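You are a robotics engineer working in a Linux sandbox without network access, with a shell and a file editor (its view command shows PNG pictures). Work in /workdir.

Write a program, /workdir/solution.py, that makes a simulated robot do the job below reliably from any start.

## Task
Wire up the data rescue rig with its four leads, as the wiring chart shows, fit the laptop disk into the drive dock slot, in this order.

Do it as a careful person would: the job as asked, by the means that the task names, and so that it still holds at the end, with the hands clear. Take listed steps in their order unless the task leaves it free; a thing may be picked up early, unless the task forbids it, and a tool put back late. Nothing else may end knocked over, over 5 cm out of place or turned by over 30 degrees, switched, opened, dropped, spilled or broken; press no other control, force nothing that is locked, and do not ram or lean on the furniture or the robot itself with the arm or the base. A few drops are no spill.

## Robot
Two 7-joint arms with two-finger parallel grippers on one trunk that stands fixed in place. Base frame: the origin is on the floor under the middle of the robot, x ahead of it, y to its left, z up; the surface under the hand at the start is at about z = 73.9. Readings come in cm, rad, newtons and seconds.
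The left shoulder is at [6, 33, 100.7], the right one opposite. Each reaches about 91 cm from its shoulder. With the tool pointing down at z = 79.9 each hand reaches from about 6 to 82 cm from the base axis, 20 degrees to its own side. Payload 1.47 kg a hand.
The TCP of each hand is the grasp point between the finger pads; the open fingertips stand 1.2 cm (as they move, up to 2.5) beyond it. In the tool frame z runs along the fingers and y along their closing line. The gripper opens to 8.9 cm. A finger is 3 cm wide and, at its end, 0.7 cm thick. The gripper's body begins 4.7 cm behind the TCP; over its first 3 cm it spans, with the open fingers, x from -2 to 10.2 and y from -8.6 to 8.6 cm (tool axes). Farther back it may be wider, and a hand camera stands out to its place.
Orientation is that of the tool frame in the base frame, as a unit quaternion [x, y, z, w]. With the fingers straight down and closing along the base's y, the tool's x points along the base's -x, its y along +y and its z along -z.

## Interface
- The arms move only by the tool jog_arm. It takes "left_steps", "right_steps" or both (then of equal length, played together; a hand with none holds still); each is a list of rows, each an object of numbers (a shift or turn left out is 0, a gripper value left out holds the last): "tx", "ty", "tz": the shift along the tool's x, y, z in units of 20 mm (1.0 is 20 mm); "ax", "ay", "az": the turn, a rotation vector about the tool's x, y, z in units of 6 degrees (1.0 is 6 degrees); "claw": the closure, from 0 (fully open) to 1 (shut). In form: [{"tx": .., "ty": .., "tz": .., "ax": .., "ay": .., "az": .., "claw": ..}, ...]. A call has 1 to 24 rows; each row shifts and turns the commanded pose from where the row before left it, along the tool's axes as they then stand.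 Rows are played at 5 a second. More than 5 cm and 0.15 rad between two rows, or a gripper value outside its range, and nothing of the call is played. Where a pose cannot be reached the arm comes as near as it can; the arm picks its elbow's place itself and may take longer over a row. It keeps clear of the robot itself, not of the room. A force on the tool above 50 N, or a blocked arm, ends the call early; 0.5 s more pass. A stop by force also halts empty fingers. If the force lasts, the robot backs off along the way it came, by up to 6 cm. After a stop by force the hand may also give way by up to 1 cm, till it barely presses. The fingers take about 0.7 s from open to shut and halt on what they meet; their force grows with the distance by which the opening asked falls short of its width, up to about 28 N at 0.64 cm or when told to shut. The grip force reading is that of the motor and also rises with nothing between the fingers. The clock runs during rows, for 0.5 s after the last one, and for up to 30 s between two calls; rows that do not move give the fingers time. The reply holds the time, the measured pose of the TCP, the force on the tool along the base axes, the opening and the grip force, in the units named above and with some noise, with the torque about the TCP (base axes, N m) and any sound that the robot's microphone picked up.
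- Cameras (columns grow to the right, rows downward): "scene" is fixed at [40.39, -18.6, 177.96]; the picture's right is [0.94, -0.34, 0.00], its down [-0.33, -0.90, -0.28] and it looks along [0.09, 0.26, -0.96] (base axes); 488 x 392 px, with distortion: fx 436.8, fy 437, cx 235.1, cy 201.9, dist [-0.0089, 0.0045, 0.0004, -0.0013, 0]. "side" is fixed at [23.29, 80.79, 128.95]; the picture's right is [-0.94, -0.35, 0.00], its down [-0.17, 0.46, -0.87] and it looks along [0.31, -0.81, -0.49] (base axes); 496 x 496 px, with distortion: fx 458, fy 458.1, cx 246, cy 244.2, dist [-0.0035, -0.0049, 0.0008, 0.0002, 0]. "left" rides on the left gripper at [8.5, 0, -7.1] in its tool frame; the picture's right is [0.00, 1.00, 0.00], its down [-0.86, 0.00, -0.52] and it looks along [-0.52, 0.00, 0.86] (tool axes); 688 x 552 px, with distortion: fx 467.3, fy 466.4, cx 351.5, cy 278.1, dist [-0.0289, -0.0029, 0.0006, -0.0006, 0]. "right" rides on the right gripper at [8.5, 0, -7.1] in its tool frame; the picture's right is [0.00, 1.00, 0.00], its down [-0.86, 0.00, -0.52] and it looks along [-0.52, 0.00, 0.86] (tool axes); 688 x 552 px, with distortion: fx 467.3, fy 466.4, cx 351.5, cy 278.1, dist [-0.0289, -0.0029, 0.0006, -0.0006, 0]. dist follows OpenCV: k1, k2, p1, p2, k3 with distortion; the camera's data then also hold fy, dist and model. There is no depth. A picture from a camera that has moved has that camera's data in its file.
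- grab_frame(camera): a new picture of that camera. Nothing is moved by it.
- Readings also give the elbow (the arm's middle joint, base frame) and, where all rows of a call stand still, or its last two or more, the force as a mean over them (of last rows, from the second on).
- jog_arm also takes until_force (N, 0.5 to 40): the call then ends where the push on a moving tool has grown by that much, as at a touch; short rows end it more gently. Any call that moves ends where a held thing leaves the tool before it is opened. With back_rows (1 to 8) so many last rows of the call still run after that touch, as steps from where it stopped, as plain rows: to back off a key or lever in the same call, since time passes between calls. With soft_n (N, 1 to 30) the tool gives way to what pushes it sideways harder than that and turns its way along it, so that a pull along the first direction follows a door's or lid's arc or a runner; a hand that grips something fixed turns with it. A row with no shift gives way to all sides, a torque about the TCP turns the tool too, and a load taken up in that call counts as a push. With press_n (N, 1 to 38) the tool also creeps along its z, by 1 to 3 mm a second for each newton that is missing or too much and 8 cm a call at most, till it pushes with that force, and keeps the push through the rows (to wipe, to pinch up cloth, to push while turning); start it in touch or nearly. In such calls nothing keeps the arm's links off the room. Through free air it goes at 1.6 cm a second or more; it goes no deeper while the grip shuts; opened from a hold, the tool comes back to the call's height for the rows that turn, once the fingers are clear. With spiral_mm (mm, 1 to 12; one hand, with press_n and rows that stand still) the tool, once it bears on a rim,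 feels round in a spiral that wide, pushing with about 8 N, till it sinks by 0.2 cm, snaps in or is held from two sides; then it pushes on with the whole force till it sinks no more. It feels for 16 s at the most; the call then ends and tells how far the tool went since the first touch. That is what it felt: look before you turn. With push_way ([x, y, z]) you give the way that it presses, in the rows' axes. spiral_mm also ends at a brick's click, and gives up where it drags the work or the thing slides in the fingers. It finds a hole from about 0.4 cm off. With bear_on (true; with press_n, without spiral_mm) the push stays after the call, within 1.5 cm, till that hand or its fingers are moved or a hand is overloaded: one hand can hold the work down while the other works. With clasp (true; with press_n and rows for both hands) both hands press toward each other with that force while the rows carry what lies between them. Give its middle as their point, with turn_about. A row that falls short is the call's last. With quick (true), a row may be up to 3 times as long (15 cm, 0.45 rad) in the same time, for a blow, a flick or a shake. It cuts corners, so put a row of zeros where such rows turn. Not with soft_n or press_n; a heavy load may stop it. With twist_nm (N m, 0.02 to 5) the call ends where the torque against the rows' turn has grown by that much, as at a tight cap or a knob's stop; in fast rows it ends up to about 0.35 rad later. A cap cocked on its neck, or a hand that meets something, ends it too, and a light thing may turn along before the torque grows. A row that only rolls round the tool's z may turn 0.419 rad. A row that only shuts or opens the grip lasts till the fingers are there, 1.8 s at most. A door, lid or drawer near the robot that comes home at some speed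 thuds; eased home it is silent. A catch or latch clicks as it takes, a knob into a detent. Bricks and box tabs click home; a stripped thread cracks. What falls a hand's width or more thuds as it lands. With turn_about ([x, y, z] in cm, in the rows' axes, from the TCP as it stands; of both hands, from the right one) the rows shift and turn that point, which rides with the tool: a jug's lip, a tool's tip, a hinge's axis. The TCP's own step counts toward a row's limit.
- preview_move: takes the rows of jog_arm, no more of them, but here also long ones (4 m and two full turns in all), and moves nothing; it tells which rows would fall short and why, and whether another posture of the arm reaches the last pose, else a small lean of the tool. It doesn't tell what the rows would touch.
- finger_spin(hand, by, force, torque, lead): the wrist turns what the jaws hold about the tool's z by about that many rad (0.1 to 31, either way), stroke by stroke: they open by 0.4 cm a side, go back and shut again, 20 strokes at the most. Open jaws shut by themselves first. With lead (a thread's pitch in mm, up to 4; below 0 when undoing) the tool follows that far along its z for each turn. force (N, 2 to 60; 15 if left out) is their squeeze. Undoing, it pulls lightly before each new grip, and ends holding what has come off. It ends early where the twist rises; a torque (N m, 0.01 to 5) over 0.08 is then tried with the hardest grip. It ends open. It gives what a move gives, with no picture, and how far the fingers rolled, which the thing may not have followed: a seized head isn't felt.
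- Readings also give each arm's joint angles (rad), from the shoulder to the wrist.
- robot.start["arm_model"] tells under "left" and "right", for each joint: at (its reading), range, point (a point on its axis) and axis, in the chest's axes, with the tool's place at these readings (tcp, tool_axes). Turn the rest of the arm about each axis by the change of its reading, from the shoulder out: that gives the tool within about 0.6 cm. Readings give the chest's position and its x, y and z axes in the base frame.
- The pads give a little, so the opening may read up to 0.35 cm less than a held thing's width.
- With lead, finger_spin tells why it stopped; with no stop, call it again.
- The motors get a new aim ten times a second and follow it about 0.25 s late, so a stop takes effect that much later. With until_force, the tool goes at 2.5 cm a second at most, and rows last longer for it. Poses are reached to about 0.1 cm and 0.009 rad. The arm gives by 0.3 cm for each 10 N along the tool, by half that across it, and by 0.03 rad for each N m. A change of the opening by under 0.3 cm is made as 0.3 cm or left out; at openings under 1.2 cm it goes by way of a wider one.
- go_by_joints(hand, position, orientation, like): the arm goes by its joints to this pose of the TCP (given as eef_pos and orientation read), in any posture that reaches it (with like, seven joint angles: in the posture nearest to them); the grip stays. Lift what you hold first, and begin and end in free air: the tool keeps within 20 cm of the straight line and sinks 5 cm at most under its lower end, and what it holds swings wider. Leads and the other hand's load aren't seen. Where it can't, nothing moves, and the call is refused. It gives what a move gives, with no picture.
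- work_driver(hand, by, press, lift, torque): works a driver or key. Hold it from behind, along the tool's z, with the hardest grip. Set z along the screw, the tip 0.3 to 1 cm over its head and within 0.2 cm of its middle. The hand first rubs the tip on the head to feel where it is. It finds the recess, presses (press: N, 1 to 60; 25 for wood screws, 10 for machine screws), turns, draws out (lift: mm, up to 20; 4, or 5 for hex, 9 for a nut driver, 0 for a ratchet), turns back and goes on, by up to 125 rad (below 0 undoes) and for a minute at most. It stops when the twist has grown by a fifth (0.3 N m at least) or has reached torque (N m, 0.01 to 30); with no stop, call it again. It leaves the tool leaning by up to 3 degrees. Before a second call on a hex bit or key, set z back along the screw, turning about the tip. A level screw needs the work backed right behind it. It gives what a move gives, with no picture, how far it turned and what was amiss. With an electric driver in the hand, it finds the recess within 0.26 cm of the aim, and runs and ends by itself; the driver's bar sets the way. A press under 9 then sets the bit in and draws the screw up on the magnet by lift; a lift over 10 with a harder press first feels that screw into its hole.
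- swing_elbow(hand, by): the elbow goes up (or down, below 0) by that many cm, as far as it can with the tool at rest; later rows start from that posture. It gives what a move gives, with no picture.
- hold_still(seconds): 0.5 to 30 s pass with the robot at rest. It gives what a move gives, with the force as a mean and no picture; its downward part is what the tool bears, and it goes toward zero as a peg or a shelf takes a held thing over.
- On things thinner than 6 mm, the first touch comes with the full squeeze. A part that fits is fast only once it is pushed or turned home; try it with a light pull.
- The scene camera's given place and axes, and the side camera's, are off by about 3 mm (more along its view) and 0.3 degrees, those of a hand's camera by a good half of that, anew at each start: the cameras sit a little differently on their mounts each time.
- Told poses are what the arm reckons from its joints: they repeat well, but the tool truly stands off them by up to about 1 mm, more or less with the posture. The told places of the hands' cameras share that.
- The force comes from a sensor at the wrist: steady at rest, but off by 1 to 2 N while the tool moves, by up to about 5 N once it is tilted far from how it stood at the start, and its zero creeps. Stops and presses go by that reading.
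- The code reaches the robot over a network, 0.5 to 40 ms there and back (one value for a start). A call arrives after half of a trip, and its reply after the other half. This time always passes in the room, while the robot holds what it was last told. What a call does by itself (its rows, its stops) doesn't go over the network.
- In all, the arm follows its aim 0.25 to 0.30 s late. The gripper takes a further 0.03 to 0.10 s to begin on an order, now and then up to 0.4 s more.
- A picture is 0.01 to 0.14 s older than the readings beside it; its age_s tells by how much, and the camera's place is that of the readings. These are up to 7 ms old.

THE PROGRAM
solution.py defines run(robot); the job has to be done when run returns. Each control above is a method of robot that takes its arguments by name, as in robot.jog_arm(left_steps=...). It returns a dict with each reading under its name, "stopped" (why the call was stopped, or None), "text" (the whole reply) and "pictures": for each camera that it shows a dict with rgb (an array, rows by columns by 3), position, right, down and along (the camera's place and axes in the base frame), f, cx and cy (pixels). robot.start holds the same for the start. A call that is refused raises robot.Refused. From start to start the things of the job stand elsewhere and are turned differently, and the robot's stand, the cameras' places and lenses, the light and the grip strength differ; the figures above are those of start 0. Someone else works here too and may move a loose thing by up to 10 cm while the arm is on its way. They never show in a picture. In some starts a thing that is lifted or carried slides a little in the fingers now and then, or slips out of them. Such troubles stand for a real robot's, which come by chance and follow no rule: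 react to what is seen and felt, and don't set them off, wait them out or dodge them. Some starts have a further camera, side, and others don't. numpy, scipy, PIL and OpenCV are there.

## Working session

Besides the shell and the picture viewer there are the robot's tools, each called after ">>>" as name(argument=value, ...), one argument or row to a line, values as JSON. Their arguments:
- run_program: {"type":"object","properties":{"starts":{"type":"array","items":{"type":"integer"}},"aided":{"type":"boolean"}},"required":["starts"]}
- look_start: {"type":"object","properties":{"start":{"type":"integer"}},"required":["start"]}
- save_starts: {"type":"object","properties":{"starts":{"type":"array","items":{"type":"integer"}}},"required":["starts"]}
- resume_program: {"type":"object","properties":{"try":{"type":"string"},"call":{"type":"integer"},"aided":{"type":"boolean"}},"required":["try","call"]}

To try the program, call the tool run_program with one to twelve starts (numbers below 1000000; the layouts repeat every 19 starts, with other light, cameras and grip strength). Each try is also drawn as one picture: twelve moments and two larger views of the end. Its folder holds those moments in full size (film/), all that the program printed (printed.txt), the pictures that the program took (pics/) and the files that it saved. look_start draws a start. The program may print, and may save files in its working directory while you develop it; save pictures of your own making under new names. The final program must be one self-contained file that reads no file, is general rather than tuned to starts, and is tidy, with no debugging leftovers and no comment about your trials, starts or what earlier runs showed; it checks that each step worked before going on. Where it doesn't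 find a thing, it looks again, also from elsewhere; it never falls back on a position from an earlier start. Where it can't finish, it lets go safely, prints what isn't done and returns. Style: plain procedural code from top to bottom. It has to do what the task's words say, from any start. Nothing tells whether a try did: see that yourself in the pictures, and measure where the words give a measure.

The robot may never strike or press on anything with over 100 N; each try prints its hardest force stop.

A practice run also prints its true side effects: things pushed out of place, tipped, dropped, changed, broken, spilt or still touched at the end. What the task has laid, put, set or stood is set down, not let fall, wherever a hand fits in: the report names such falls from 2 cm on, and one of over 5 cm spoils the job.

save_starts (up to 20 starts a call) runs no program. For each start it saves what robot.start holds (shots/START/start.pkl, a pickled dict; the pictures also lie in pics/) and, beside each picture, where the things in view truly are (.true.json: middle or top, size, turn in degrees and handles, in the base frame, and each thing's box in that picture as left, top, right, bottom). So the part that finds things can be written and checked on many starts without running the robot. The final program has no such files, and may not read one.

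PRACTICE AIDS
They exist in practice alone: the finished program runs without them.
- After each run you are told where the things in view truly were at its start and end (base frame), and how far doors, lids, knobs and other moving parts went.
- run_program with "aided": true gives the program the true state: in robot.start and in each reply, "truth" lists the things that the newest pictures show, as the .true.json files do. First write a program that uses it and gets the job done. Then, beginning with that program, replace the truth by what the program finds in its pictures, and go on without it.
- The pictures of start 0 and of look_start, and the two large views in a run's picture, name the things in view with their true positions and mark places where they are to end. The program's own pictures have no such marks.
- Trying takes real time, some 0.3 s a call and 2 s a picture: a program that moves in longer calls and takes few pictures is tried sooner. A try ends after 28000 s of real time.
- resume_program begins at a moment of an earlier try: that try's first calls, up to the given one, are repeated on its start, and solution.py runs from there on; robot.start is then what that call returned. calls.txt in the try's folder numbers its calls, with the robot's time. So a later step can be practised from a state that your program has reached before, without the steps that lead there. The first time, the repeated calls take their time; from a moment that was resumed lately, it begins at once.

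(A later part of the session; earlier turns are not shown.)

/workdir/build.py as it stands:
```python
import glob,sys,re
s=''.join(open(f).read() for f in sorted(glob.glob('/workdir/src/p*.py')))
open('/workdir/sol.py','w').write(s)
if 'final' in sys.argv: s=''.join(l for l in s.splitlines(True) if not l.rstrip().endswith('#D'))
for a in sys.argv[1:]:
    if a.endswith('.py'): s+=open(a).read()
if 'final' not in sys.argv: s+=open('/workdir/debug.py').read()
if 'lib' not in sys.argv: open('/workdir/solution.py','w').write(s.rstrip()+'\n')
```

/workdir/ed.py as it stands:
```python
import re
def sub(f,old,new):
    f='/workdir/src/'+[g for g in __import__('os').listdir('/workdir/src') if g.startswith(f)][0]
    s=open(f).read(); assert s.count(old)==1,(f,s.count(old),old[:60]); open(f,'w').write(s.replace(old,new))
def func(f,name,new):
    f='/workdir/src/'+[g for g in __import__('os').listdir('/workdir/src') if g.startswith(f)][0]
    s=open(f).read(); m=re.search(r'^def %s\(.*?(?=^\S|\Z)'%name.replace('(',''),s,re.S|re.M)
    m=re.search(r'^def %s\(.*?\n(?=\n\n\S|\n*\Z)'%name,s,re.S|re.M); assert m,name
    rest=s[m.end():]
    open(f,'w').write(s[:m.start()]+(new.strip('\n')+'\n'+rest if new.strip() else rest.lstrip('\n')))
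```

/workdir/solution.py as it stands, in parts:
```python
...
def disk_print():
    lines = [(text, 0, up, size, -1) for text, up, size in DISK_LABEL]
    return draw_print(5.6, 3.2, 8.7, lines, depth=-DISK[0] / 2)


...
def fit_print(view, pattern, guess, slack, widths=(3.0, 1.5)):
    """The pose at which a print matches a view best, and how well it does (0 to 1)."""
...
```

```bash
cd /workdir && cat src/p4_survey.py src/p5_plan.py
```

```text
# ----------------------------------------------------------------------------------------
# Surveying the bench
# ----------------------------------------------------------------------------------------

def calibrate_camera(hand):
    """Find how a hand's camera sits on its mount, from the fingers against the bare table."""
    best = 0.4
    for aside in (5, -hand.side * 15, -hand.side * 28):
        target = np.r_[hand.points[0, :2] + (26, aside), job.table]
        yaw = np.degrees(np.arctan2(aside, 30)) - 25 * hand.side * roll_sign(hand)
        view = look_at(target, yaw, -25, 33, [hand])
        if view:
            mount, share = camera_mount(view, view.tool, opening_of(hand))
            print("mount", hand.name, place_of(hand.mount @ mount), round(share, 2))  #D
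            if share > best:
                hand.mount, best = hand.mount @ mount, share
        if best > 0.7:
            return


def wide_views(first):
    """The given views, then new ones from above all along the bench."""
    yield from first
    for ahead, aside in ((55, 30), (55, 0), (42, 45), (42, 15), (68, 15), (55, -25)):
        view = look_at(np.array([ahead, aside, job.table]), 0, -5, 40)
        if view:
            yield view


def look_at_front(pose):
    return look_at(placed(pose, (0, 0, 4)), yaw_of(pose), 20, 29)


def locate_device(name, guess):
    """Look at a device's front near a guessed pose and note where it is; tell if it was there."""
    view = look_at_front(guess)
    if not view:
        return False
    guesses = [guess @ frame((depth, 0, 0), yaw) for depth in np.arange(-4.5, 5, 1.5)
               for yaw in (-12, -6, 0, 6, 12)]
    pose = search_print(view, device_print(name), guesses, 6.0)[1]
    pose, score = fit_print(view, device_print(name), pose, [2, 2, 2, 0, 0, 0.2])
    print(name, place_of(pose), round(yaw_of(pose), 1), round(score, 2))  #D
    if score > 0.55:
        job.devices[name] = pose
    return score > 0.55


def find_rig(start_views):
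    """Find the blue dock, then the other devices along its row, and the table's height."""
    for view in wide_views(start_views):
        top = patch_of(view, colour_layer(view, "blue") > 0.22, job.table + 6, 3.2)
        if top is not None and locate_device("DRIVE DOCK", frame(top - (1, 0, 6))):
            break
    else:
        raise Trouble("the drive dock was not found")
    job.rig = job.devices["DRIVE DOCK"]
    job.table = job.rig[2, 3]
    for name, device in DEVICES.items():
        guesses = (job.rig @ frame((0, aside - device.right, 0)) for aside in (0, 10, -10, 20, -20))
        if name not in job.devices and not any(locate_device(name, guess) for guess in guesses):
            raise Trouble("the %s was not found" % name.lower())
    job.table = np.median([pose[2, 3] for pose in job.devices.values()])
    for pose in job.devices.values():
        pose[:3, 3] += (job.table - pose[2, 3]) * (UP - pose[:3, 0])
    places = np.array([place_of(pose) for pose in job.devices.values()])
    slope = np.polyfit(places[:, 1], places[:, 0], 1)[0]
    job.rig = frame(place_of(job.rig), -np.degrees(np.arctan(slope)))


def stand_in(view):
    """Where a view shows the dull red drive stand, or None."""
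    layer = colour_layer(view, "red")
    near_lead = cv2.dilate(np.uint8(layer > 0.4), disc(9)) > 0
    return patch_of(view, (layer > 0.1) & ~near_lead & (front_mask(view) > 0), job.table + 2.4, 1.3)


def find_disk(first_views):
    """Find the disk in its stand by its label."""
    for view in wide_views(first_views):
        stand = stand_in(view)
        for yaw in () if stand is None else (90, 30, 140, -40):
            close = look_at(stand + 4 * UP, yaw, 15, 27)
            if not close:
                continue
            guesses = [frame(stand - 1.7 * UP, yaw + turn) @ frame((depth, 0, 0))
                       for turn in range(-56, 57, 8) for depth in np.arange(-3, 4.6, 1.5)]
            pose = search_print(close, disk_print(), guesses, 4.0)[1]
            pose, score = fit_print(close, disk_print(), pose, [2, 2, 2, 0, 0, 0.3])
            print("disk", stand, place_of(pose), round(yaw_of(pose), 1), round(score, 2))  #D
            if score > 0.55:
                job.stand = job.disk = pose
                return
    raise Trouble("the disk was not found")


def on_rig(place):
    """A place in the rig's frame: x is 0 at the devices' fronts, y runs to the left."""
    return placed(inverse(job.rig), place)


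def lane_of(socket):
    return on_rig(place_of(socket_pose(socket)))[1]


def open_sockets(colour):
    return [socket for socket in CHART[colour] if socket not in job.fitted]


def lead_views(colour):
    """The views taken since anything was last touched, then new ones round a lead's sockets."""
    yield from list(job.views)
    middle = np.mean([lane_of(socket) for socket in CHART[colour]])
    for ahead, aside, yaw in ((-15, 0, 0), (-10, -9, 30), (-10, 9, -30), (-18, -22, 0),
                              (-18, 22, 0), (-26, 0, 60), (-26, 0, -60)):
        view = look_at(placed(job.rig, (ahead, middle + aside, 0)), yaw_of(job.rig) + yaw, -10, 34)
        if view:
            job.views.append(view)
            yield view


def find_plugs(colour):
    """The loose plugs of a lead, as far as they can be seen, from left to right."""
    found, wanted = [], len(open_sockets(colour))
    for view in lead_views(colour):
        found = distinct(found + plugs_in(view, colour))[:wanted]
        if len(found) == wanted and found[-1].sureness > 1.3:
            break
    print(" found", colour, [(on_rig(place_of(p.pose))[:2], round(yaw_of(p.pose)), round(float(p.sureness), 2)) for p in found])  #D
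    for plug in found:
        plug.mates = [other for other in found if other is not plug]
    return sorted(found, key=lambda plug: -on_rig(placed(plug.pose, (-5, 0, 0)))[1])


# ----------------------------------------------------------------------------------------
# Planning
# ----------------------------------------------------------------------------------------

HOVER = 6.0
LANE_WIDTH = 3.3
LOOP_DEPTH = 22.0
ANYWHERE = (-np.inf, 1)


def solid_points():
    """Points over the tops of the things that a hand must not touch."""
    points = []
    for pose, (xs, ys, zs) in solid_things():
        grid = [np.linspace(*ends, int((ends[1] - ends[0]) / 0.6) + 2) for ends in (xs, ys)]
        points.append(placed(pose, corners(*grid, zs[1:])))
    return np.vstack(points)


def lead_spots(view, mask, colour, hanging):
    """Where the pixels of a lead lie: on the table, or on a cable that hangs from a socket."""
    rows, columns = np.nonzero((lead_mask(view, colour) * mask)[::3, ::3])
    rays = np.c_[3 * columns, 3 * rows, np.ones(len(rows))] @ inverse(view.lens).T
    rays = rays @ view.pose[:3, :3].T
    rays /= rays[:, 2:]
    eye = place_of(view.pose)
    spots = eye + rays * (job.table + 0.4 - eye[2])
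    for _ in range(4 * hanging):
        height = np.interp(on_rig(spots)[:, 0], (-17, -6), (0.4, SOCKET_HEIGHT))
        spots = eye + rays * (job.table + height - eye[2])[:, None]
    return spots


def lead_points(view, colours, plug=None):
    """Wherever the leads of these colours may be, as a view shows them, but for one plug."""
    mask = table_mask(view)
    for block in plug_blocks(plug.colour) if plug else ():
        blank_out(view, mask, placed(plug.pose, corners(*block)), rim=6)
    return np.vstack([lead_spots(view, mask, colour, hanging) for colour in colours
                      for hanging in {socket in job.fitted for socket in CHART[colour]}])


def other_things(view, colour):
    """Points of everything but the lead of that colour."""
    return np.vstack([solid_points(), lead_points(view, [one for one in CHART if one != colour])])


def own_lane(colour):
    """A lane in the part of the bench where a loose lead is in no other's way."""
    return min(map(lane_of, CHART[colour])) + 5.5


def shut_in(colour, place):
    """Whether a fitted cable hangs between a place and a lead's own part of the bench."""
    ahead, aside, _ = on_rig(place)
    low, high = sorted((aside, own_lane(colour)))
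    return ahead > -LOOP_DEPTH and any(
        other != colour and low < lane_of(socket) < high for socket, other in job.fitted.items())


def hand_blocks(opening):
    """Boxes round the fingers, the gripper's body and its camera, and what the fingers hold."""
    return finger_blocks(opening) + [
        ((-1.6, 1.6), (-opening / 2, opening / 2), (0, finger_reach(opening))),
        ((-3.2, 3.2), (-4.5, 4.5), (-12, -4.4)), ((6.6, 11.4), (-2.0, 2.0), (-12, -6.1)),
        ((-5.4, 6.6), (-2.5, 2.5), (-12, -8.0))]


def gaps(tool, blocks, points):
    """How far each near point stays from a hand that comes in along its fingers."""
    near = points[np.linalg.norm(points - place_of(tool), axis=1) < 20]
    local, gap = placed(inverse(tool), near), np.full(len(near) + 1, 9.0)
    for block in blocks:
        low, high = np.sort(block, axis=1).T
        low[2] = -np.inf
        outside = np.maximum(np.maximum(low - local, local - high), 0)
        gap[1:] = np.minimum(gap[1:], np.linalg.norm(outside, axis=1))
    return gap


def grasp_pose(pose, opening, back, tilt, turn=0):
    """The tool's pose with the fingertips just off the table, so far behind a plug's shoulder."""
    tool = tool_pose((0, 0, 0), yaw_of(pose) + turn, tilt)
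    lowest = min(placed(tool, plate)[:, 2].min() for plate in finger_plates(opening))
    grip = placed(tool, (0, 0, finger_reach(opening) - 0.4))
    return shifted(tool, np.r_[(placed(pose, (-back, 0, 0)) - grip)[:2], job.table + 0.15 - lowest])


def grasps(plug, home):
    """Ways to take hold of a plug, the best first. Only a square one will do for plugging in."""
    solids, clutter = solid_points(), lead_points(plug.sight[0], CHART, plug)
    width, found = PLUGS[plug.colour].width, []
    near = solids[np.linalg.norm(solids - place_of(plug.pose), axis=1) < 22]
    for back, tilt, turn, spare in product((2.0, 2.5, 1.2, 3.2, 0.2, 4.9, 6.2),
                                           (0, 10, 22, 35, -10, -22, -35, -48), (0, 180), (1.5, 0.7)):
        tool = grasp_pose(plug.pose, width + spare, back, tilt, turn)
        blocks = hand_blocks(width + spare)
        square = back in (2.0, 2.5) and abs(tilt) <= 10
        if square and home is not None:
            square = gaps(home @ inverse(plug.pose) @ tool, hand_blocks(width), solids).min() > 0.1
        cost = (abs(back - 2) * 0.5 + abs(tilt) / 12 + turn / 50 + 0.3 * (spare < 1)
                + (4 + 3 * job.shifts[plug.colour]) * (not square)
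                + 4 * job.misses[plug.colour, back])
        room = gaps(tool, blocks, near).min()
        if room > 0.15:
            caught = np.count_nonzero(gaps(tool, blocks, clutter) < 0.1)
            found.append(SimpleNamespace(
                tool=tool, opening=width + spare, square=square, back=back,
                style=(back, tilt, turn, spare, int(caught), round(float(room), 1)),  #D
                cost=cost + 2 * max(0.8 - room, 0) + min(caught, 6) * 1.2 + caught / 12))
    return sorted(found, key=lambda grasp: grasp.cost)


def arm_for(poses):
    """The (cost, hand, sign of roll) that reaches all these tool poses best, or None."""
    choices = []
    for hand in job.hands.values():
        costs = {sign: 0.7 * hand.parked + 0.5 * (sign != roll_sign(hand)) for sign in (-1, 1)}
        for pose in poses:
            options = reach_costs(hand, pose) if costs else {}
            costs = {sign: costs[sign] + options[sign] * 3 / len(poses) for sign in costs
                     if options.get(sign, np.inf) < AWKWARD}
        choices += [(cost + job.balks[hand.name, sign], hand, sign) for sign, cost in costs.items()]
    return min(choices, key=lambda choice: choice[0], default=None)


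def plan_grasp(plug, home, spot):
    """The best grasp and arm that take a plug home or else to a free spot, or None."""
    best = None
    for grasp in grasps(plug, home)[:120]:
        if best and grasp.cost > best.cost:
            break
        for goal, detour in ((home if grasp.square else None, 0), (spot, 6 * grasp.square)):
            if goal is None:
                continue
            ends = [goal @ frame((ahead, 0, 0)) @ inverse(plug.pose) @ grasp.tool
                    for ahead in ((0, -6) if goal is home else (0,))]
            arm = arm_for([grasp.tool, grasp.tool @ frame((0, 0, -HOVER))] + ends)
            if arm:
                grasp.cost += arm[0] + detour * (home is not None)
                grasp.hand, grasp.sign, grasp.square = arm[1], arm[2], goal is home
                best = grasp if not best or grasp.cost < best.cost else best
                break
    return best


def cable_stretches(view, colour):
    """Poses on the straight stretches of a lead that lie free on the table, x along the cable."""
    spots, stretches = lead_spots(view, table_mask(view), colour, False), []
    sockets = [socket_pose(socket) for socket in CHART[colour] if socket in job.fitted]
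    for spot in np.unique(spots.round(), axis=0):
        near = spots[np.linalg.norm(spots - spot, axis=1) < 1.9]
        (across, along), axes = np.linalg.eigh(np.cov(near[:, :2].T, bias=True))
        pose = frame(near.mean(0), np.degrees(np.arctan2(axes[1, 1], axes[0, 1])))
        if (along > 0.8 and across < 0.07 and on_rig(spot)[0] > -LOOP_DEPTH - 2
                and all(distance(pose, socket) > 15 for socket in sockets)
                and not shut_in(colour, spot)):
            stretches.append(pose)
    return stretches


def plan_pull(view, colour, near):
    """A grasp of a lead's cable that pulls it to its own part of the bench, or None.

    It lies as near to a pose as may be or, without one, as far from that part.
    """
    things, opening = other_things(view, colour), 2.6
    middle = job.rig @ frame((-16, own_lane(colour), 0.4))
    for pose in sorted(cable_stretches(view, colour), key=lambda one: (
            -distance(one, middle) if near is None else distance(one, near))):
        way = (place_of(middle) - place_of(pose)) / distance(middle, pose)
        choices = []
        for part, turn in product((1, 0.7, 0.5), (0, 180)):
            pull = way * part * np.clip(distance(middle, pose) + 3, 7, 14)
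            tool = grasp_pose(pose, opening, 0, 0, turn)
            ends = [tool, tool @ frame((0, 0, -HOVER)), shifted(tool, pull)]
            room = min(gaps(end, hand_blocks(opening), things).min() for end in ends)
            arm = room > 0.4 and arm_for(ends)
            if arm:
                choices.append(SimpleNamespace(
                    cost=arm[0] - 20 * part, hand=arm[1], sign=arm[2], tool=tool, opening=opening,
                    pose=pose, spot=shifted(pose, pull)))
        if choices:
            return min(choices, key=lambda grasp: grasp.cost)
    return None


def free_spot(plug, bound):
    """A pose near a plug's own where it would lie clear of everything, beyond a bound."""
    things, (edge, side) = other_things(plug.sight[0], plug.colour), bound
    now, best = on_rig(place_of(plug.pose)), None
    mates = [on_rig(place_of(mate.pose)) for mate in plug.mates]
    for ahead, aside in product((-6, -8, -10, -13, -16), now[1] + np.arange(-18, 19)):
        spot = job.rig @ frame((ahead, aside, PLUGS[plug.colour].thick / 2))
        room = gaps(grasp_pose(spot, 3.4, 2.0, 0), hand_blocks(3.4), things).min()
        lane = min([abs(lane_of(socket) - aside) for socket in job.fitted] + [9])
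        cost = (np.hypot(ahead - now[0], aside - now[1]) / 3 + abs(ahead + 8) / 4
                + 8 * max(1.3 - room, 0) + 3 * max(5 - lane, 0)
                + 30 * shut_in(plug.colour, place_of(spot))
                + np.interp(side * (aside - edge), (0, 1, 4), (30, 5, 0))
                + sum(3 * max(4.5 - (aside - y) * np.sign(now[1] - y), 0) for _, y, _ in mates))
        if not best or cost < best[0]:
            best = cost, spot
    return best[1]


def next_move(todo):
    """The next plug to move (None if it is not found), its socket (None to clear it away),
    and the bound (lane, side) beyond which it may be laid down.

    The sockets to do come as (colour, socket), from right to left. A fitted cable hangs over
    the table in front of its sockets, so the plugs that lie there are cleared away first.
    """
    colour, socket = todo[0]
    plugs, lane, second = find_plugs(colour), lane_of(socket), dict(todo[1:2]).get(colour)
    if not plugs:
        return None, socket, ANYWHERE
    if len(plugs) == 2 and on_rig(plug_middle(plugs[0].pose))[1] < lane + LANE_WIDTH:
        return plugs[0], second, (lane + LANE_WIDTH, 1)
    edges = [lane_of(one) + side * LANE_WIDTH for one in CHART[colour] for side in (-1, 1)
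             if one in (socket, second, *job.fitted)] + [on_rig(plug_middle(plugs[-1].pose))[1]]
    for other in dict(todo[:3]):
        if other == colour or job.shifts[other] + job.failures[colour] >= 4:
            continue
        side = 1 if own_lane(other) > own_lane(colour) else -1
        edge, others = side * max(side * one for one in edges), find_plugs(other)[::side]
        places = [on_rig(plug_middle(plug.pose)) for plug in others]
        if any(ahead > -LOOP_DEPTH and side * (aside - edge) < 0 for ahead, aside, _ in places):
            if len(others) == 2 and side * (places[0][1] - edge) < 4:
                return others[0], None, (edge + 4.5 * side, side)
            return others[-1], None, (edge, side)
    return plugs[-1], socket, ANYWHERE
```

```bash
cd /workdir && cat src/p6_leads.py src/p7_disk.py; cat debug.py
```

```text
# ----------------------------------------------------------------------------------------
# Wiring
# ----------------------------------------------------------------------------------------

def look_again(hand, plug):
    """The plug as the hand's camera now shows it; a stiff cable may hold its tail up."""
    view = look(hand)
    near = [one for one in plugs_in(view, plug.colour, [plug.pose])
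            if distance(one.pose, plug.pose) < 2.5]
    if not near:
        raise Trouble("a %s plug is no longer where it was" % plug.colour)
    again = min(near, key=lambda one: distance(one.pose, plug.pose))
    again.mates = plug.mates
    pose, share = fit_outline(again.sight, *plug_shape(plug.colour), again.pose,
                              [0.5, 0.5, 0.3, 0, 0.2, 0.2])
    print("  again", difference(plug.pose, again.pose)[[0, 1, 5]] * [1, 1, 57], round(float(again.sureness), 2), "free", (difference(again.pose, pose) * [1, 1, 1, 57, 57, 57])[[0, 2, 4]], round(share, 2))  #D
    if share > 0.8 and not -0.07 < pose[2, 0] < 0.18:
        lowest = min(placed(pose, corners(*block))[:, 2].min() for block in plug_blocks(plug.colour))
        ray = place_of(pose) - place_of(view.pose)
        again.pose = shifted(pose, ray * (job.table - lowest) / ray[2])
    return again


def approach(grasp):
    """Bring a grasp's hand over its place, opened for it."""
    rise(grasp.hand)
    set_opening(grasp.hand, grasp.opening)
    fly(grasp.hand, grasp.tool @ frame((0, 0, -HOVER)), grasp.sign)


def hover_over(plug, home, spot):
    """Bring a hand over a plug. Gives the plug as seen from there, and the grasp for it or None."""
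    grasp = plan_grasp(plug, home, spot)
    for _ in range(3):
        if not grasp:
            return plug, None
        approach(grasp)
        plug = look_again(grasp.hand, plug)
        former, grasp = grasp, plan_grasp(plug, home, spot)
        if (grasp and grasp.hand is former.hand and grasp.sign == former.sign
                and np.abs(difference(former.tool, grasp.tool) * [1, 1, 1, 8, 8, 8]).max() < 1):
            return plug, grasp
    if grasp:
        approach(grasp)
    return plug, grasp


def close_on(hand, tool):
    """Go down to a grasp until the fingertips touch the table, and shut the fingers."""
    if not jog(hand, tool @ frame((0, 0, -0.3)), step=0.2, until_force=4):
        jog(hand, tool @ frame((0, 0, 0.6)), step=0.1, until_force=3)
    above = tool_of(hand)[2, 3] + 0.15 - tool[2, 3]
    if above > 0.7:
        raise Trouble("the %s fingers came down on something" % hand.name)
    jog(hand, shifted(tool, UP * above))
    set_opening(hand, 0)
    print("  gripped above %.2f" % above, end=" ")  #D
    if opening_of(hand) < EMPTY:
        raise Trouble("the %s fingers shut on nothing" % hand.name)


def pick_cable(colour, near):
    """Take hold of a lead's cable, to draw out a plug that is hidden or out of reach."""
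    for view in lead_views(colour):
        grasp = plan_pull(view, colour, near)
        if grasp:
            break
    else:
        raise Trouble("no hand can get at the %s lead" % colour)
    approach(grasp)
    hand, again = grasp.hand, plan_pull(look(grasp.hand), colour, grasp.pose)
    if again and again.hand is hand and again.sign == grasp.sign:
        grasp = again
        travel(hand, grasp.tool @ frame((0, 0, -HOVER)))
    print("  cable", hand.name, on_rig(place_of(grasp.pose)), on_rig(place_of(grasp.spot)), round(yaw_of(grasp.pose)), bool(again))  #D
    close_on(hand, grasp.tool)
    print("width", opening_of(hand))  #D
    hand.load = SimpleNamespace(colour=colour, hold=inverse(grasp.tool) @ grasp.pose,
                                width=opening_of(hand), spot=grasp.spot, square=False)
    return hand


def pick_plug(plug, socket, bound):
    """Take hold of a plug or, where that cannot be done, of its cable. Gives the hand."""
    if shut_in(plug.colour, plug_middle(plug.pose)) and (
            job.shifts[plug.colour] + job.failures[plug.colour] < 6):
        return pick_cable(plug.colour, plug.pose)
    spot = free_spot(plug, bound)
    plug, grasp = hover_over(plug, socket and socket_pose(socket), spot)
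    if not grasp:
        return pick_cable(plug.colour, plug.pose)
    hand = grasp.hand
    job.misses[plug.colour, grasp.back] += 1
    print("  grasp", hand.name, grasp.sign, grasp.style, grasp.square, round(grasp.cost, 1))  #D
    set_opening(hand, grasp.opening)
    if jog(hand, grasp.tool @ frame((0, 0, -1.9)), step=0.5, until_force=5):
        raise Trouble("the hand met something above a %s plug" % plug.colour)
    if distance(look_again(hand, plug).pose, plug.pose) > 0.7:
        raise Trouble("a %s plug moved under the hand" % plug.colour)
    close_on(hand, grasp.tool)
    excess = opening_of(hand) - PLUGS[plug.colour].width
    print("excess %.2f" % excess, job.reading[hand.name + "_grasp_force"])  #D
    hold = inverse(shifted(grasp.tool, place_of(tool_of(hand)) - place_of(grasp.tool))) @ plug.pose
    hold[1, 3] = (inverse(grasp.tool) @ plug.pose)[1, 3]
    hand.load = SimpleNamespace(colour=plug.colour, hold=hold, width=opening_of(hand), spot=spot,
                                square=grasp.square and abs(excess) < 0.13)
    hand.load.seen = held_plug(hand, look(hand))
    return hand


def held_plug(hand, view):
    """The pixel at which a view shows the middle of the held plug."""
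    load = hand.load
    sight = view, colour_layer(view, load.colour), np.ones_like(view.open)
    pose, share = fit_outline(sight, *plug_shape(load.colour), view.tool @ load.hold,
                              [0.5, 0.05, 0.5, 0, 0.2, 0.02], reaches=(24, 16, 10, 6, 4, 3))
    print("  held", (difference(view.tool @ load.hold, pose) * [1, 1, 1, 57, 57, 57])[[0, 2, 4]], round(share, 2), project(view, plug_middle(pose)))  #D
    return project(view, plug_middle(pose))


def check_grip(hand):
    if opening_of(hand) < hand.load.width - 0.2:
        raise Trouble("something slipped from the %s hand" % hand.name)


def check_hold(hand):
    """Make sure that the held plug has not slid in the fingers. Gives the view that shows it."""
    check_grip(hand)
    view = look(hand)
    if np.linalg.norm(held_plug(hand, view) - hand.load.seen) > 10:
        raise Trouble("a %s plug slid in the fingers" % hand.load.colour)
    return view


def carry(hand, goal, lift):
    """Carry the held plug over a pose, at least so high above the table and clear of everything."""
    start, end, solids = hand.aim, goal @ inverse(hand.load.hold), solid_points()
    body = np.vstack([placed(hand.load.hold, corners(*block))
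                      for block in plug_blocks(hand.load.colour)])
    blocks = hand_blocks(opening_of(hand)) + [np.transpose([body.min(0), body.max(0)])]
    for height in np.arange(min(lift, 13), 14):
        up, over = (shifted(pose, UP * (job.table + height - (pose @ hand.load.hold)[2, 3]))
                    for pose in (start, end))
        rooms = [gaps(pose, blocks, solids).min() for pose in [up] + poses_between(up, over, 0.8)]
        if min(rooms) > min(0.8, 0.9 * rooms[0], 0.9 * rooms[-1]):
            break
    if height > lift: print("  carry at", height)  #D
    for pose in poses_between(start, up, 2.8) + poses_between(up, over, 3.5):
        before = hand.aim
        travel(hand, pose, stray=0.4)
        check_grip(hand)
        if np.linalg.norm(force_on(hand) - hand.at_rest) > 3: print("  pull", force_on(hand) - hand.at_rest)  #D
        if np.linalg.norm(force_on(hand) - hand.at_rest) > 6:
            jog(hand, before)
            hand.load.spot = None
            raise Trouble("the %s lead is caught" % hand.load.colour)


def put_down(hand):
    """Lower what the hand holds until it rests on something, and let go of it."""
    for height, step, force in ((0.9, 0.5, 9), (0.2, 0.15, 4)):
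        lowest = min(placed(hand.aim, plate)[:, 2].min()
                     for plate in finger_plates(opening_of(hand)))
        drop = lowest - job.table - height
        if drop > 0 and jog(hand, shifted(hand.aim, -UP * drop), step=step, until_force=force):
            if height > 0.5: print("  put down early", hand.aim[2, 3] - job.table, force_on(hand))  #D
            break
    let_go(hand)


def let_go(hand):
    """Open the fingers a little and draw the hand back along them."""
    set_opening(hand, min(max(opening_of(hand), 1.2) + 0.9, FULL_OPENING))
    hand.load = None
    jog(hand, hand.aim @ frame((0, 0, -4)), step=1.5)


def ease_off(hand):
    """Take the strain off a hand that presses on something."""
    jog(hand, shifted(hand.aim, place_of(tool_of(hand)) - place_of(hand.aim)), step=0.5)


def push_in(hand, home, way, limit):
    """Push on towards the tool's home pose, giving way sideways, until the plug snaps in.

    Yields how far short of home the tool is and how hard it pushes, and None for the snap.
    """
    at_rest, step = force_on(hand), 0.4 * way
    for _ in range(20):
        stopped = jog(hand, shifted(hand.aim, step), step=0.2)
        load = force_on(hand) - at_rest
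        push, lack = -load @ way, (place_of(home) - place_of(tool_of(hand))) @ way
        print("%.2f:%.0f" % (lack, push), end=" ")  #D
        if "snap" in job.reading["text"]:
            jog(hand, shifted(hand.aim, 0.15 * way))
            print("snap", load)  #D
            yield None
        yield lack, push
        if stopped or push > limit or lack < -0.3:
            print("end", load)  #D
            return
        step = (0.3 if push < limit - 9 else 0.15) * way + 0.04 * (load + push * way)


def start_plug(hand, home, way):
    """Push the held plug from just outside its socket; it ends "home", "started" or "blocked"."""
    tip = PLUGS[hand.load.colour].tip
    settle(hand, shifted(home, -way * (tip + 0.3)))
    touch, limit = None, min(1.05 * job.reading[hand.name + "_grasp_force"], 36)
    for state in push_in(hand, home, way, limit):
        if state is None:
            return "home"
        lack, push = state
        touch = touch or (state if push > 2 else None)
        if touch and push > touch[1] + 9 and lack > max(touch[0] - 0.08, 0.6):
            return "blocked"
    return "started" if touch and lack < touch[0] - 0.15 else "blocked"


def press_home(hand, goal):
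    """Press on the back of a started plug, with a finger each side of its cable."""
    plug, way = PLUGS[hand.load.colour], goal[:3, 0]
    set_opening(hand, plug.width + 0.9)
    hand.load = None
    home = tool_pose(placed(goal, (-BODY_LENGTH - 1.55, 0, finger_reach(0.8) - 1.1)),
                     yaw_of(hand.aim) + 180)
    jog(hand, shifted(hand.aim, -way * (plug.tip + 2.5)), step=1.0)
    settle(hand, shifted(home, -way * (plug.tip + 0.2)))
    set_opening(hand, 0.8)
    done = any(state is None or (state[0] < 0.1 and state[1] > 35)
               for state in push_in(hand, home, way, 41))
    jog(hand, shifted(home, -way * plug.tip), step=0.5)
    return done


def plug_in(hand, socket):
    """Carry the held plug to its socket and push it in; tell if it went fully home."""
    load, device = hand.load, job.devices[socket[0]]
    goal, tip = socket_pose(socket), PLUGS[load.colour].tip
    carry(hand, goal @ frame((-tip - 5, 0, 0)), 5.4)
    travel(hand, goal @ frame((-tip - 1.3, 0, 0)) @ inverse(load.hold))
    view = check_hold(hand)
    for block in plug_blocks(load.colour):
        blank_out(view, view.open, placed(view.tool @ load.hold, corners(*block)), rim=1)
    seen, score = fit_print(view, socket_print(socket), device, [0.3, 0.3, 0, 0, 0, 0],
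                            widths=(3.5, 2.0, 1.0))
    print("  socket", difference(device, seen)[:2], round(score, 2))  #D
    if score > 0.65:
        goal = seen @ inverse(device) @ goal
    way = goal[:3, 0]
    for aside, up in ((0, 0.04), (0, 0.2), (0, -0.13), (0.15, 0), (-0.15, 0), (0, 0.36), (0, -0.3)):
        home = goal @ frame((0, aside, up)) @ inverse(load.hold)
        outcome = start_plug(hand, home, way)
        if outcome != "blocked":
            break
        print("blocked", force_on(hand))  #D
        jog(hand, shifted(home, -way * (tip + 0.3)), step=0.5)
        check_hold(hand)
    else:
        raise Trouble("the %s plug did not go into %s" % (load.colour, " ".join(socket)))
    ease_off(hand)
    job.fitted[socket] = load.colour
    done = outcome == "home" or press_home(hand, goal)
    let_go(hand)
    return done


def lay_aside(hand):
    """Put the held plug down on its free spot, or else right where the hand is."""
    load = hand.load
    load.width = opening_of(hand)
    job.shifts[load.colour] += 1
    ahead, _, height = on_rig(place_of(hand.aim @ load.hold))
    if height > 3 and ahead > -4:
        jog(hand, shifted(hand.aim, job.rig[:3, 0] * (-4 - ahead)), step=1.0)
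    try:
        if opening_of(hand) >= EMPTY and load.spot is not None:
            carry(hand, load.spot, max(2.2, height))
    except Trouble as trouble:
        print("Note:", trouble)
    if opening_of(hand) >= EMPTY:
        put_down(hand)
    hand.load = None


def move_plug(todo):
    """Make the next move with a plug. Gives the socket in which it stopped short, if any."""
    try:
        plug, socket, bound = next_move(todo)
        print(round(job.reading["clock"]), "MOVE", plug.colour if plug else "none", socket)  #D
        hand = pick_plug(plug, socket, bound) if plug else pick_cable(todo[0][0], None)
        if not hand.load.square:
            lay_aside(hand)
        elif not plug_in(hand, socket):
            return socket
        job.misses.clear()
    except Trouble as trouble:
        print("Note:", trouble)
        job.failures[todo[0][0]] += 1
        for hand in job.hands.values():
            if hand.load:
                lay_aside(hand)
    job.views = []
    return None


def empty_sockets():
    """The sockets of the chart whose rim can be seen, so that no plug is in them."""
    empty = []
    for name, device in job.devices.items():
        view = look_at_front(device)
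        for socket in job.fitted if view else ():
            if socket[0] == name:
                score = fit_print(view, socket_print(socket), device, [0.3, 0.3, 0, 0, 0, 0],
                                  widths=(2.0, 1.0))[1]
                print(" %.2f" % score, end="")  #D
                empty += [socket] * int(score > 0.58)
    return empty


def wire_up():
    """Fit all the leads as the chart shows, and see that none has come out again."""
    for _ in range(40):
        if not any(map(open_sockets, CHART)):
            for socket in empty_sockets():
                job.failures[job.fitted.pop(socket)] += 1
        todo = sorted(((colour, socket) for colour in CHART for socket in open_sockets(colour)),
                      key=lambda entry: (job.failures[entry[0]] // 5, lane_of(entry[1])))
        if not todo:
            return
        if job.failures[todo[0][0]] >= 10:
            break
        stuck = move_plug(todo)
        if stuck:
            raise Trouble("the %s plug stopped short in %s" % (job.fitted.pop(stuck), " ".join(stuck)))
    raise Trouble("too many attempts at the leads failed")


# ----------------------------------------------------------------------------------------
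# The disk
# ----------------------------------------------------------------------------------------

def slot_pose():
    return job.devices["DRIVE DOCK"] @ frame(SLOT_FLOOR)


def held_disk(hand):
    """Note how the disk now sits in the fingers, which keep it square and central."""
    check_grip(hand)
    view, label = look(hand), frame((0, 0, 6))
    pose = view.tool @ hand.load.hold
    guesses = [pose @ label @ frame((depth, 0, 0), pitch=pitch) @ inverse(label)
               for depth in (0, -1, 1, 2) for pitch in (0, -12, 12)]
    seen = search_print(view, disk_print(), guesses, 3.0)[1]
    seen, score = fit_print(view, disk_print(), seen, [1, 0.3, 1, 0.05, 0.3, 0.05])
    print("  held disk", (difference(pose, seen) * [1, 1, 1, 57, 57, 57])[[0, 2, 4]], round(score, 2))  #D
    if score > 0.45:
        hand.load.hold = nudged(hand.load.hold, difference(pose, seen) * [1, 0, 1, 0, 1, 0])


def pick_disk():
    """Take the disk by its edges, with the camera on its label. Gives the hand."""
    grip = tool_pose((0, 0, DISK[2] - 1.6), 0, 20)
    arm = arm_for([job.disk @ grip, slot_pose() @ grip])
    if not arm:
        raise Trouble("no hand can get at the disk")
    _, hand, sign = arm
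    rise(hand)
    set_opening(hand, FULL_OPENING)
    fly(hand, job.disk @ grip @ frame((0, 0, -7)), sign)
    view = look(hand)
    pose = search_print(view, disk_print(), [job.disk], 2.0)[1]
    pose, score = fit_print(view, disk_print(), pose, [1, 1, 1, 0, 0, 0.2])
    print("  disk again", difference(job.disk, pose) * [1, 1, 1, 57, 57, 57], round(score, 2))  #D
    if score < 0.55:
        raise Trouble("the disk is no longer where it was")
    jog(hand, pose @ grip @ frame((0, 0, -4.5)), step=1.0)
    if jog(hand, pose @ grip, step=0.5, until_force=5):
        raise Trouble("the hand met something above the disk")
    set_opening(hand, 0)
    hand.load = SimpleNamespace(hold=inverse(grip), width=DISK[1] - 0.3)
    held_disk(hand)
    return hand


def seat_disk(hand, slot):
    """Carry the held disk over a slot, lower it to the floor and let go of it."""
    load = hand.load
    jog(hand, shifted(hand.aim, UP * (job.table + 9.7 - (hand.aim @ load.hold)[2, 3])), step=1.0)
    held_disk(hand)
    travel(hand, shifted(slot, UP * (job.table + 9.7 - slot[2, 3])) @ inverse(load.hold), stray=0.5)
    for ahead, aside in ((0, 0), (0, 0), (0.25, 0), (-0.25, 0), (0, 0.25), (0, -0.25)):
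        held_disk(hand)
        home = slot @ frame((ahead, aside, 0)) @ inverse(load.hold)
        settle(hand, shifted(home, 4.0 * UP))
        jog(hand, shifted(home, -0.6 * UP), step=0.25, until_force=5)
        check_grip(hand)
        jog(hand, shifted(hand.aim, -0.5 * UP), step=0.25)
        ease_off(hand)
        held_disk(hand)
        print("  disk down", placed(inverse(slot), place_of(tool_of(hand) @ load.hold)))  #D
        if (tool_of(hand) @ load.hold)[2, 3] < slot[2, 3] + 0.5:
            set_opening(hand, FULL_OPENING)
            let_go(hand)
            return
        jog(hand, shifted(hand.aim, UP * (slot[2, 3] + 4.5 - (hand.aim @ load.hold)[2, 3])), step=1.0)
    raise Trouble("the disk did not go into the slot")


def disk_is_docked():
    slot = slot_pose()
    view = look_at(placed(slot, (0, 0, 6)), yaw_of(slot), 20, 22)
    pose, score = fit_print(view, disk_print(), slot, [0, 0.3, 1, 0, 0, 0])
    print("  docked", difference(slot, pose)[:3], round(score, 2))  #D
    return score > 0.5 and distance(pose, slot) < 0.4


def dock_disk():
    """Fit the disk into the dock's slot, and see that it stands on the slot's floor."""
    for _ in range(6):
        try:
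            seat_disk(pick_disk(), slot_pose())
        except Trouble as trouble:
            print("Note:", trouble)
        for hand in job.hands.values():
            if hand.load and opening_of(hand) > hand.load.width:
                seat_disk(hand, job.stand)
            hand.load = None
        if disk_is_docked():
            job.docked = True
            return
        find_disk([])
    raise Trouble("too many attempts at the disk failed")


# ----------------------------------------------------------------------------------------
# The job
# ----------------------------------------------------------------------------------------

def run(robot):
    vars(job).update(robot=robot, reading=robot.start, table=74.0, devices={}, fitted={},
                     stand=None, disk=None, docked=False, views=[], shifts=Counter(),
                     balks=Counter(), misses=Counter(), failures=Counter())
    job.hands = {name: make_hand(name, robot.start) for name in ("right", "left")}
    try:
        for hand in job.hands.values():
            calibrate_camera(hand)
        start_views = [hand_view(job.hands[name], robot.start["pictures"][name])
                       for name in ("left", "right")]
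        find_rig(start_views)
        find_disk(start_views[:1])
        wire_up()
        dock_disk()
    except (Trouble, robot.Refused) as trouble:
        print("Stopped:", trouble)
    for hand in job.hands.values():
        try:
            if hand.load and opening_of(hand) >= EMPTY:
                put_down(hand)
            park(hand)
        except (Trouble, robot.Refused) as trouble:
            print("Note:", trouble)
    for colour in CHART:
        for socket in open_sockets(colour):
            print("Not done: the %s lead is not in %s" % (colour, " ".join(socket)))
    if not job.docked:
        print("Not done: the disk is not in the dock")


import pickle as _pickle, copy as _copy
_log, _look, _run = [], look, run
def look(hand):
    view = _look(hand)
    print("#%d" % len(_log), end="")
    _log.append(_copy.deepcopy(dict(hand=hand.name, mount=hand.mount, opening=opening_of(hand), load=hand.load and vars(hand.load),
        reading={k: v for k, v in job.reading.items() if k.startswith(("left_", "right_"))}, arms={n: dict(parked=h.parked, aim=h.aim) for n, h in job.hands.items()},
        job={k: v for k, v in vars(job).items() if k in ("table", "devices", "fitted", "stand", "disk", "rig")})))
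    return view
class _Spy:
    def __init__(self, robot): self._robot = robot
    def __getattr__(self, name):
        thing = getattr(self._robot, name)
        if name in ("start", "Refused"): return thing
        def call(**k):
            r = thing(**k)
            if r.get("stopped") and "until_force" not in k: print("  STOP", name, r["stopped"])
            for line in r["text"].splitlines():
                if line.startswith(("sound", "heard", "microphone")) and "snap" not in line: print("  SOUND", line)
            return r
        return call
def run(robot):
    np.set_printoptions(precision=2, suppress=True, linewidth=200, legacy="1.25")
    try:
        _run(_Spy(robot))
    finally:
        _pickle.dump(_log, open("log.pkl", "wb"))
        print("\n" * 1, "END", len(job.fitted), round(job.reading["clock"]), " " * 4000)
```

```bash
cd /workdir && cat t17.py t16.py x_drop.tpl drop.sh resume.py pr.sh pv.py; ls runs | tail -30; diff -r src src_020
```

```text
from t16 import *
import time
def disk_in(view, place, yaw):
    middle = frame((0, 0, DISK[2] / 2))
    lying = [frame(place + UP * height, turn, 90) @ inverse(middle) for height in (0.5, 2.5, 8) for turn in range(0, 360, 8)]
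    upright = [frame(place, yaw + turn) @ frame((depth, 0, 0)) for turn in range(-56, 57, 8) for depth in range(-9, 10, 2)]
    out=[]
    t=time.time()
    s,pose=search_print(view,disk_print(),lying+upright,15,3)
    pose,score=fit_print(view,disk_print(),pose,[2,2,2,.3,.3,.3],(5,3,1.5)); out.append((s,score,pose))
    e=edges_of(view)
    s,pose=search_print(e,rim_print(),lying,15,5)
    for turn in (0,180):
        p,score=fit_print(e,rim_print(),pose@middle@frame(roll=turn)@inverse(middle),[2,2,2,.3,.3,.3],(7,4,2)); out.append((s,score,p))
    print(round(time.time()-t,1),end=' ')
    return out
if __name__=='__main__':
  ims=[]
  for run in sys.argv[1:]:
    v=last(run+'*'); place=view_middle(v,job.table)
    o=disk_in(v,place,yaw_of(v.tool))
    print(run,[(round(s,2),round(float(c),2),placed(p,(0,0,5)).round(1)) for s,c,p in o])
    p=max(o,key=lambda x:x[1])[2]; print('    ',p[2,:3])
    pts=placed(p,[(-.47,y,z) for y in np.linspace(-3.5,3.5,15) for z in (0,.4,10)]+[(-.47,y,z) for z in np.linspace(0,10,21) for y in (-3.5,3.5)])
    ims.append(pic(v,z=1,pts=pts))
  mont(ims,'v/a.png',4,.7)
from rp import *
import rp
def last(run):
    setup(run); n=len(rp.LOG); rp.F=rp.F[-n:]; return view(n-1)
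if __name__=='__main__':
  ims=[]
  for run,c,yaw in (('023*',(50.7,26,75.5),-63),('025*',(56,20.5,74.5),-2)):
    v=last(run); pose=frame(c,yaw,90)@frame((0,0,-5))
    pat=SimpleNamespace(sheet=np.zeros((240,180)),corner=(-.475,4.475,10.975))
    f=face_picture(v,v.rgb,pose,pat); print(f[120,90],f[5,5],f[213,90])
    im=cv2.resize((f[:,:,::-1]/1.8*255).clip(0,255).astype(np.uint8),None,fx=3,fy=3,interpolation=cv2.INTER_CUBIC)
    for y in range(0,720,60):
        for x in range(30,540,60): cv2.circle(im,(x,y),1,(0,0,255),-1)
    ims.append(im)
  mont(ims,'v/a.png',2,1)

def wire_up(): pass
_seat=seat_disk
def seat_disk(hand, slot):
    if job.shifts["dropped"]: return _seat(hand, slot)
    job.shifts["dropped"]=1
    load = hand.load
    jog(hand, shifted(hand.aim, UP * (job.table + 9.7 - (hand.aim @ load.hold)[2, 3])), step=1.0)
    goal=shifted(slot, UP * (job.table + 9.7 - slot[2, 3])) @ inverse(load.hold)
    travel(hand, nudged(hand.aim, FRAC*difference(hand.aim, goal)), stray=0.5)
    set_opening(hand, FULL_OPENING); job.robot.hold_still(seconds=1); set_opening(hand, 0)
    if PEEK:
        hand.load=None
        p=place_of(hand.aim); p[2]=job.table
        look_at(p, yaw_of(job.rig), -15, 36)
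        raise job.robot.Refused("peek")
    check_grip(hand)
#!/bin/bash
# drop.sh run index frac peek
sed "s/FRAC/$3/; s/PEEK/$4/" x_drop.tpl > x_drop.py; python resume.py $1 $2 pass x_drop.py
"""python resume.py RUN LOGINDEX 'python statements' : builds a solution.py that goes on from a logged state"""
import sys,pickle,base64,glob,subprocess,numpy as np
run,i,code=sys.argv[1],int(sys.argv[2]),(sys.argv[3] if len(sys.argv)>3 else 'pass')
n=run.split('start')[1]
d=pickle.load(open(f'shots/{n}/start.pkl','rb')); L=pickle.load(open(f'runs/{run}/log.pkl','rb'))
d={k:v for k,v in d.items()}; d['pictures']={k:dict(v,rgb=np.full((8,8,3),128,np.uint8)) for k,v in d['pictures'].items()}
mounts={e['hand']:e['mount'] for e in L}
blob=base64.b64encode(pickle.dumps((d,L[i],mounts))).decode()
open('x_resume.py','w').write(f'''
import pickle as _p, base64 as _b
_d,_e,_m=_p.loads(_b.b64decode("{blob}"))
_make=make_hand
def make_hand(name,start):
    job.reading=_d; h=_make(name,_d); job.reading=start; h.aim=tool_of(h); h.mount=_m[name]; h.parked=_e["arms"][name]["parked"]; return h
def calibrate_camera(hand):
    job.robot.start["pictures"]=_d["pictures"]
_find_disk=find_disk
def find_disk(v):
    if not v: _find_disk(v)
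def find_rig(v):
    vars(job).update(_e["job"])
    {code}
''')
subprocess.run(['python','build.py','x_resume.py']+sys.argv[4:])
#!/bin/bash
sed -E 's/np\.(float|int)(64|32)//g; s/array//g; s/ +/ /g; s/[()]//g' /workdir/runs/$1*/printed.txt
from rp import *
ims=[];lab=[]
for run,js in eval(sys.argv[1]):
    setup(run)
    for j in js: ims.append(pic(view(j),z=1)); lab.append(f'{run} {j}')
mont(ims,'v/a.png',int(sys.argv[2]) if len(sys.argv)>2 else 4,float(sys.argv[3]) if len(sys.argv)>3 else .65,labels=lab)
013_start59
013_start60
013_start61
013_start62
013_start63
013_start64
013_start65
013_start69
013_start72
014_start65
016_start65
017_start65
018_start65
019_start49
020_start76
020_start77
020_start78
020_start79
020_start80
020_start81
020_start82
020_start83
020_start84
020_start85
020_start86
020_start87
022_start84
023_start84
024_start84
025_start84
diff -r src/p0_facts.py src_020/p0_facts.py
70d69
< CONTACTS = (4.3, 0.4)
diff -r src/p1_vision.py src_020/p1_vision.py
128,143d127
< @lru_cache(None)
< def rim_print():
<     """The edges that the disk's plain side shows: its outline and the frame of its contacts."""
<     pattern = draw_print(DISK[1] + 2, -1, DISK[2] + 1, (), depth=-DISK[0] / 2)
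<     for wide, high in (np.array(DISK[1:]) - 0.06, CONTACTS):
<         ends = (np.array(pattern.corner[1:]) - [(wide / 2, high), (-wide / 2, 0.03)]) / PRINT_STEP
<         cv2.rectangle(pattern.sheet, *ends.round().astype(int).tolist(), 1.0, 3)
<     return pattern
< 
< 
< def edges_of(view):
<     """A view of the edges in a view, whichever of their sides is the brighter."""
<     slope = np.hypot(*np.gradient(np.log(blur(view.grey, 1.2) + 0.1)))
<     return SimpleNamespace(**{**vars(view), "grey": blur(slope / (slope + 0.03), 1.0)})
< 
< 
161c145
< def search_print(view, pattern, guesses, reach, coarse=2):
---
> def search_print(view, pattern, guesses, reach):
162a147
>     coarse = 2
```

```bash
cd /workdir && for d in runs/009* runs/011* runs/012* runs/013* runs/020*; do python - "$d" <<'E'
import sys,re
d=sys.argv[1]; o=[]
try: L=open(d+'/printed.txt').read().splitlines()
except: sys.exit()
on=False
for l in L:
    if 'disk again' in l: on=True; o.append('|')
    m=re.search(r'held disk \[\s*(\S+)\s+(\S+)\s+([^\s\]]+)',l)
    if m: o.append('%.1f'%float(m[2]) if abs(float(m[2]))>.25 or abs(float(m[3]))>3 else '.')
    if on and 'Note' in l: o.append('SLIP')
if any(x not in '.|' for x in o): print(d,' '.join(o))
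E
done; grep -h -E "Note:" runs/01[123]*/printed.txt runs/020*/printed.txt | sed -E 's/.*Note:/Note:/' | sort | uniq -c
```

```text
runs/009_start20 | 0.3 0.3 0.3
runs/009_start26 | . . 0.6
runs/009_start28 | 0.3 1.6 1.6
runs/011_start43 | . -2.0 . .
runs/012_start51 | . . -0.6 .
runs/020_start84 | . SLIP | . -2.4 . .
runs/020_start85 | . -0.3 . .
     12 Note: a black plug is no longer where it was
      2 Note: a black plug moved under the hand
      7 Note: a yellow plug is no longer where it was
      5 Note: a yellow plug moved under the hand
     10 Note: no hand can get at a blue plug
      8 Note: no loose blue plug was found
      1 Note: something slipped from the left hand
      1 Note: something slipped from the right hand
      5 Note: the fingers came down on something at a blue plug
      1 Note: the fingers missed a blue plug
      5 Note: the left arm was held up on its way
     15 Note: the right arm refused a move: it found no way there; nothing moved
      3 Note: the right arm was held up on its way
```

```bash
cd /workdir && python - <<'E'
from ed import *
sub('p7','''    pose, score = fit_print(view, disk_print(), slot, [0, 0.3, 1, 0, 0, 0])
''','''    if not view:
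        return False
    pose, score = fit_print(view, disk_print(), slot, [0, 0.3, 1, 0, 0, 0])
''')
E
python build.py && python -c "import ast;ast.parse(open('solution.py').read())" && tail -5 solution.py
```

```text
    try:
        _run(_Spy(robot))
    finally:
        _pickle.dump(_log, open("log.pkl", "wb"))
        print("\n" * 1, "END", len(job.fitted), round(job.reading["clock"]), " " * 4000)
```

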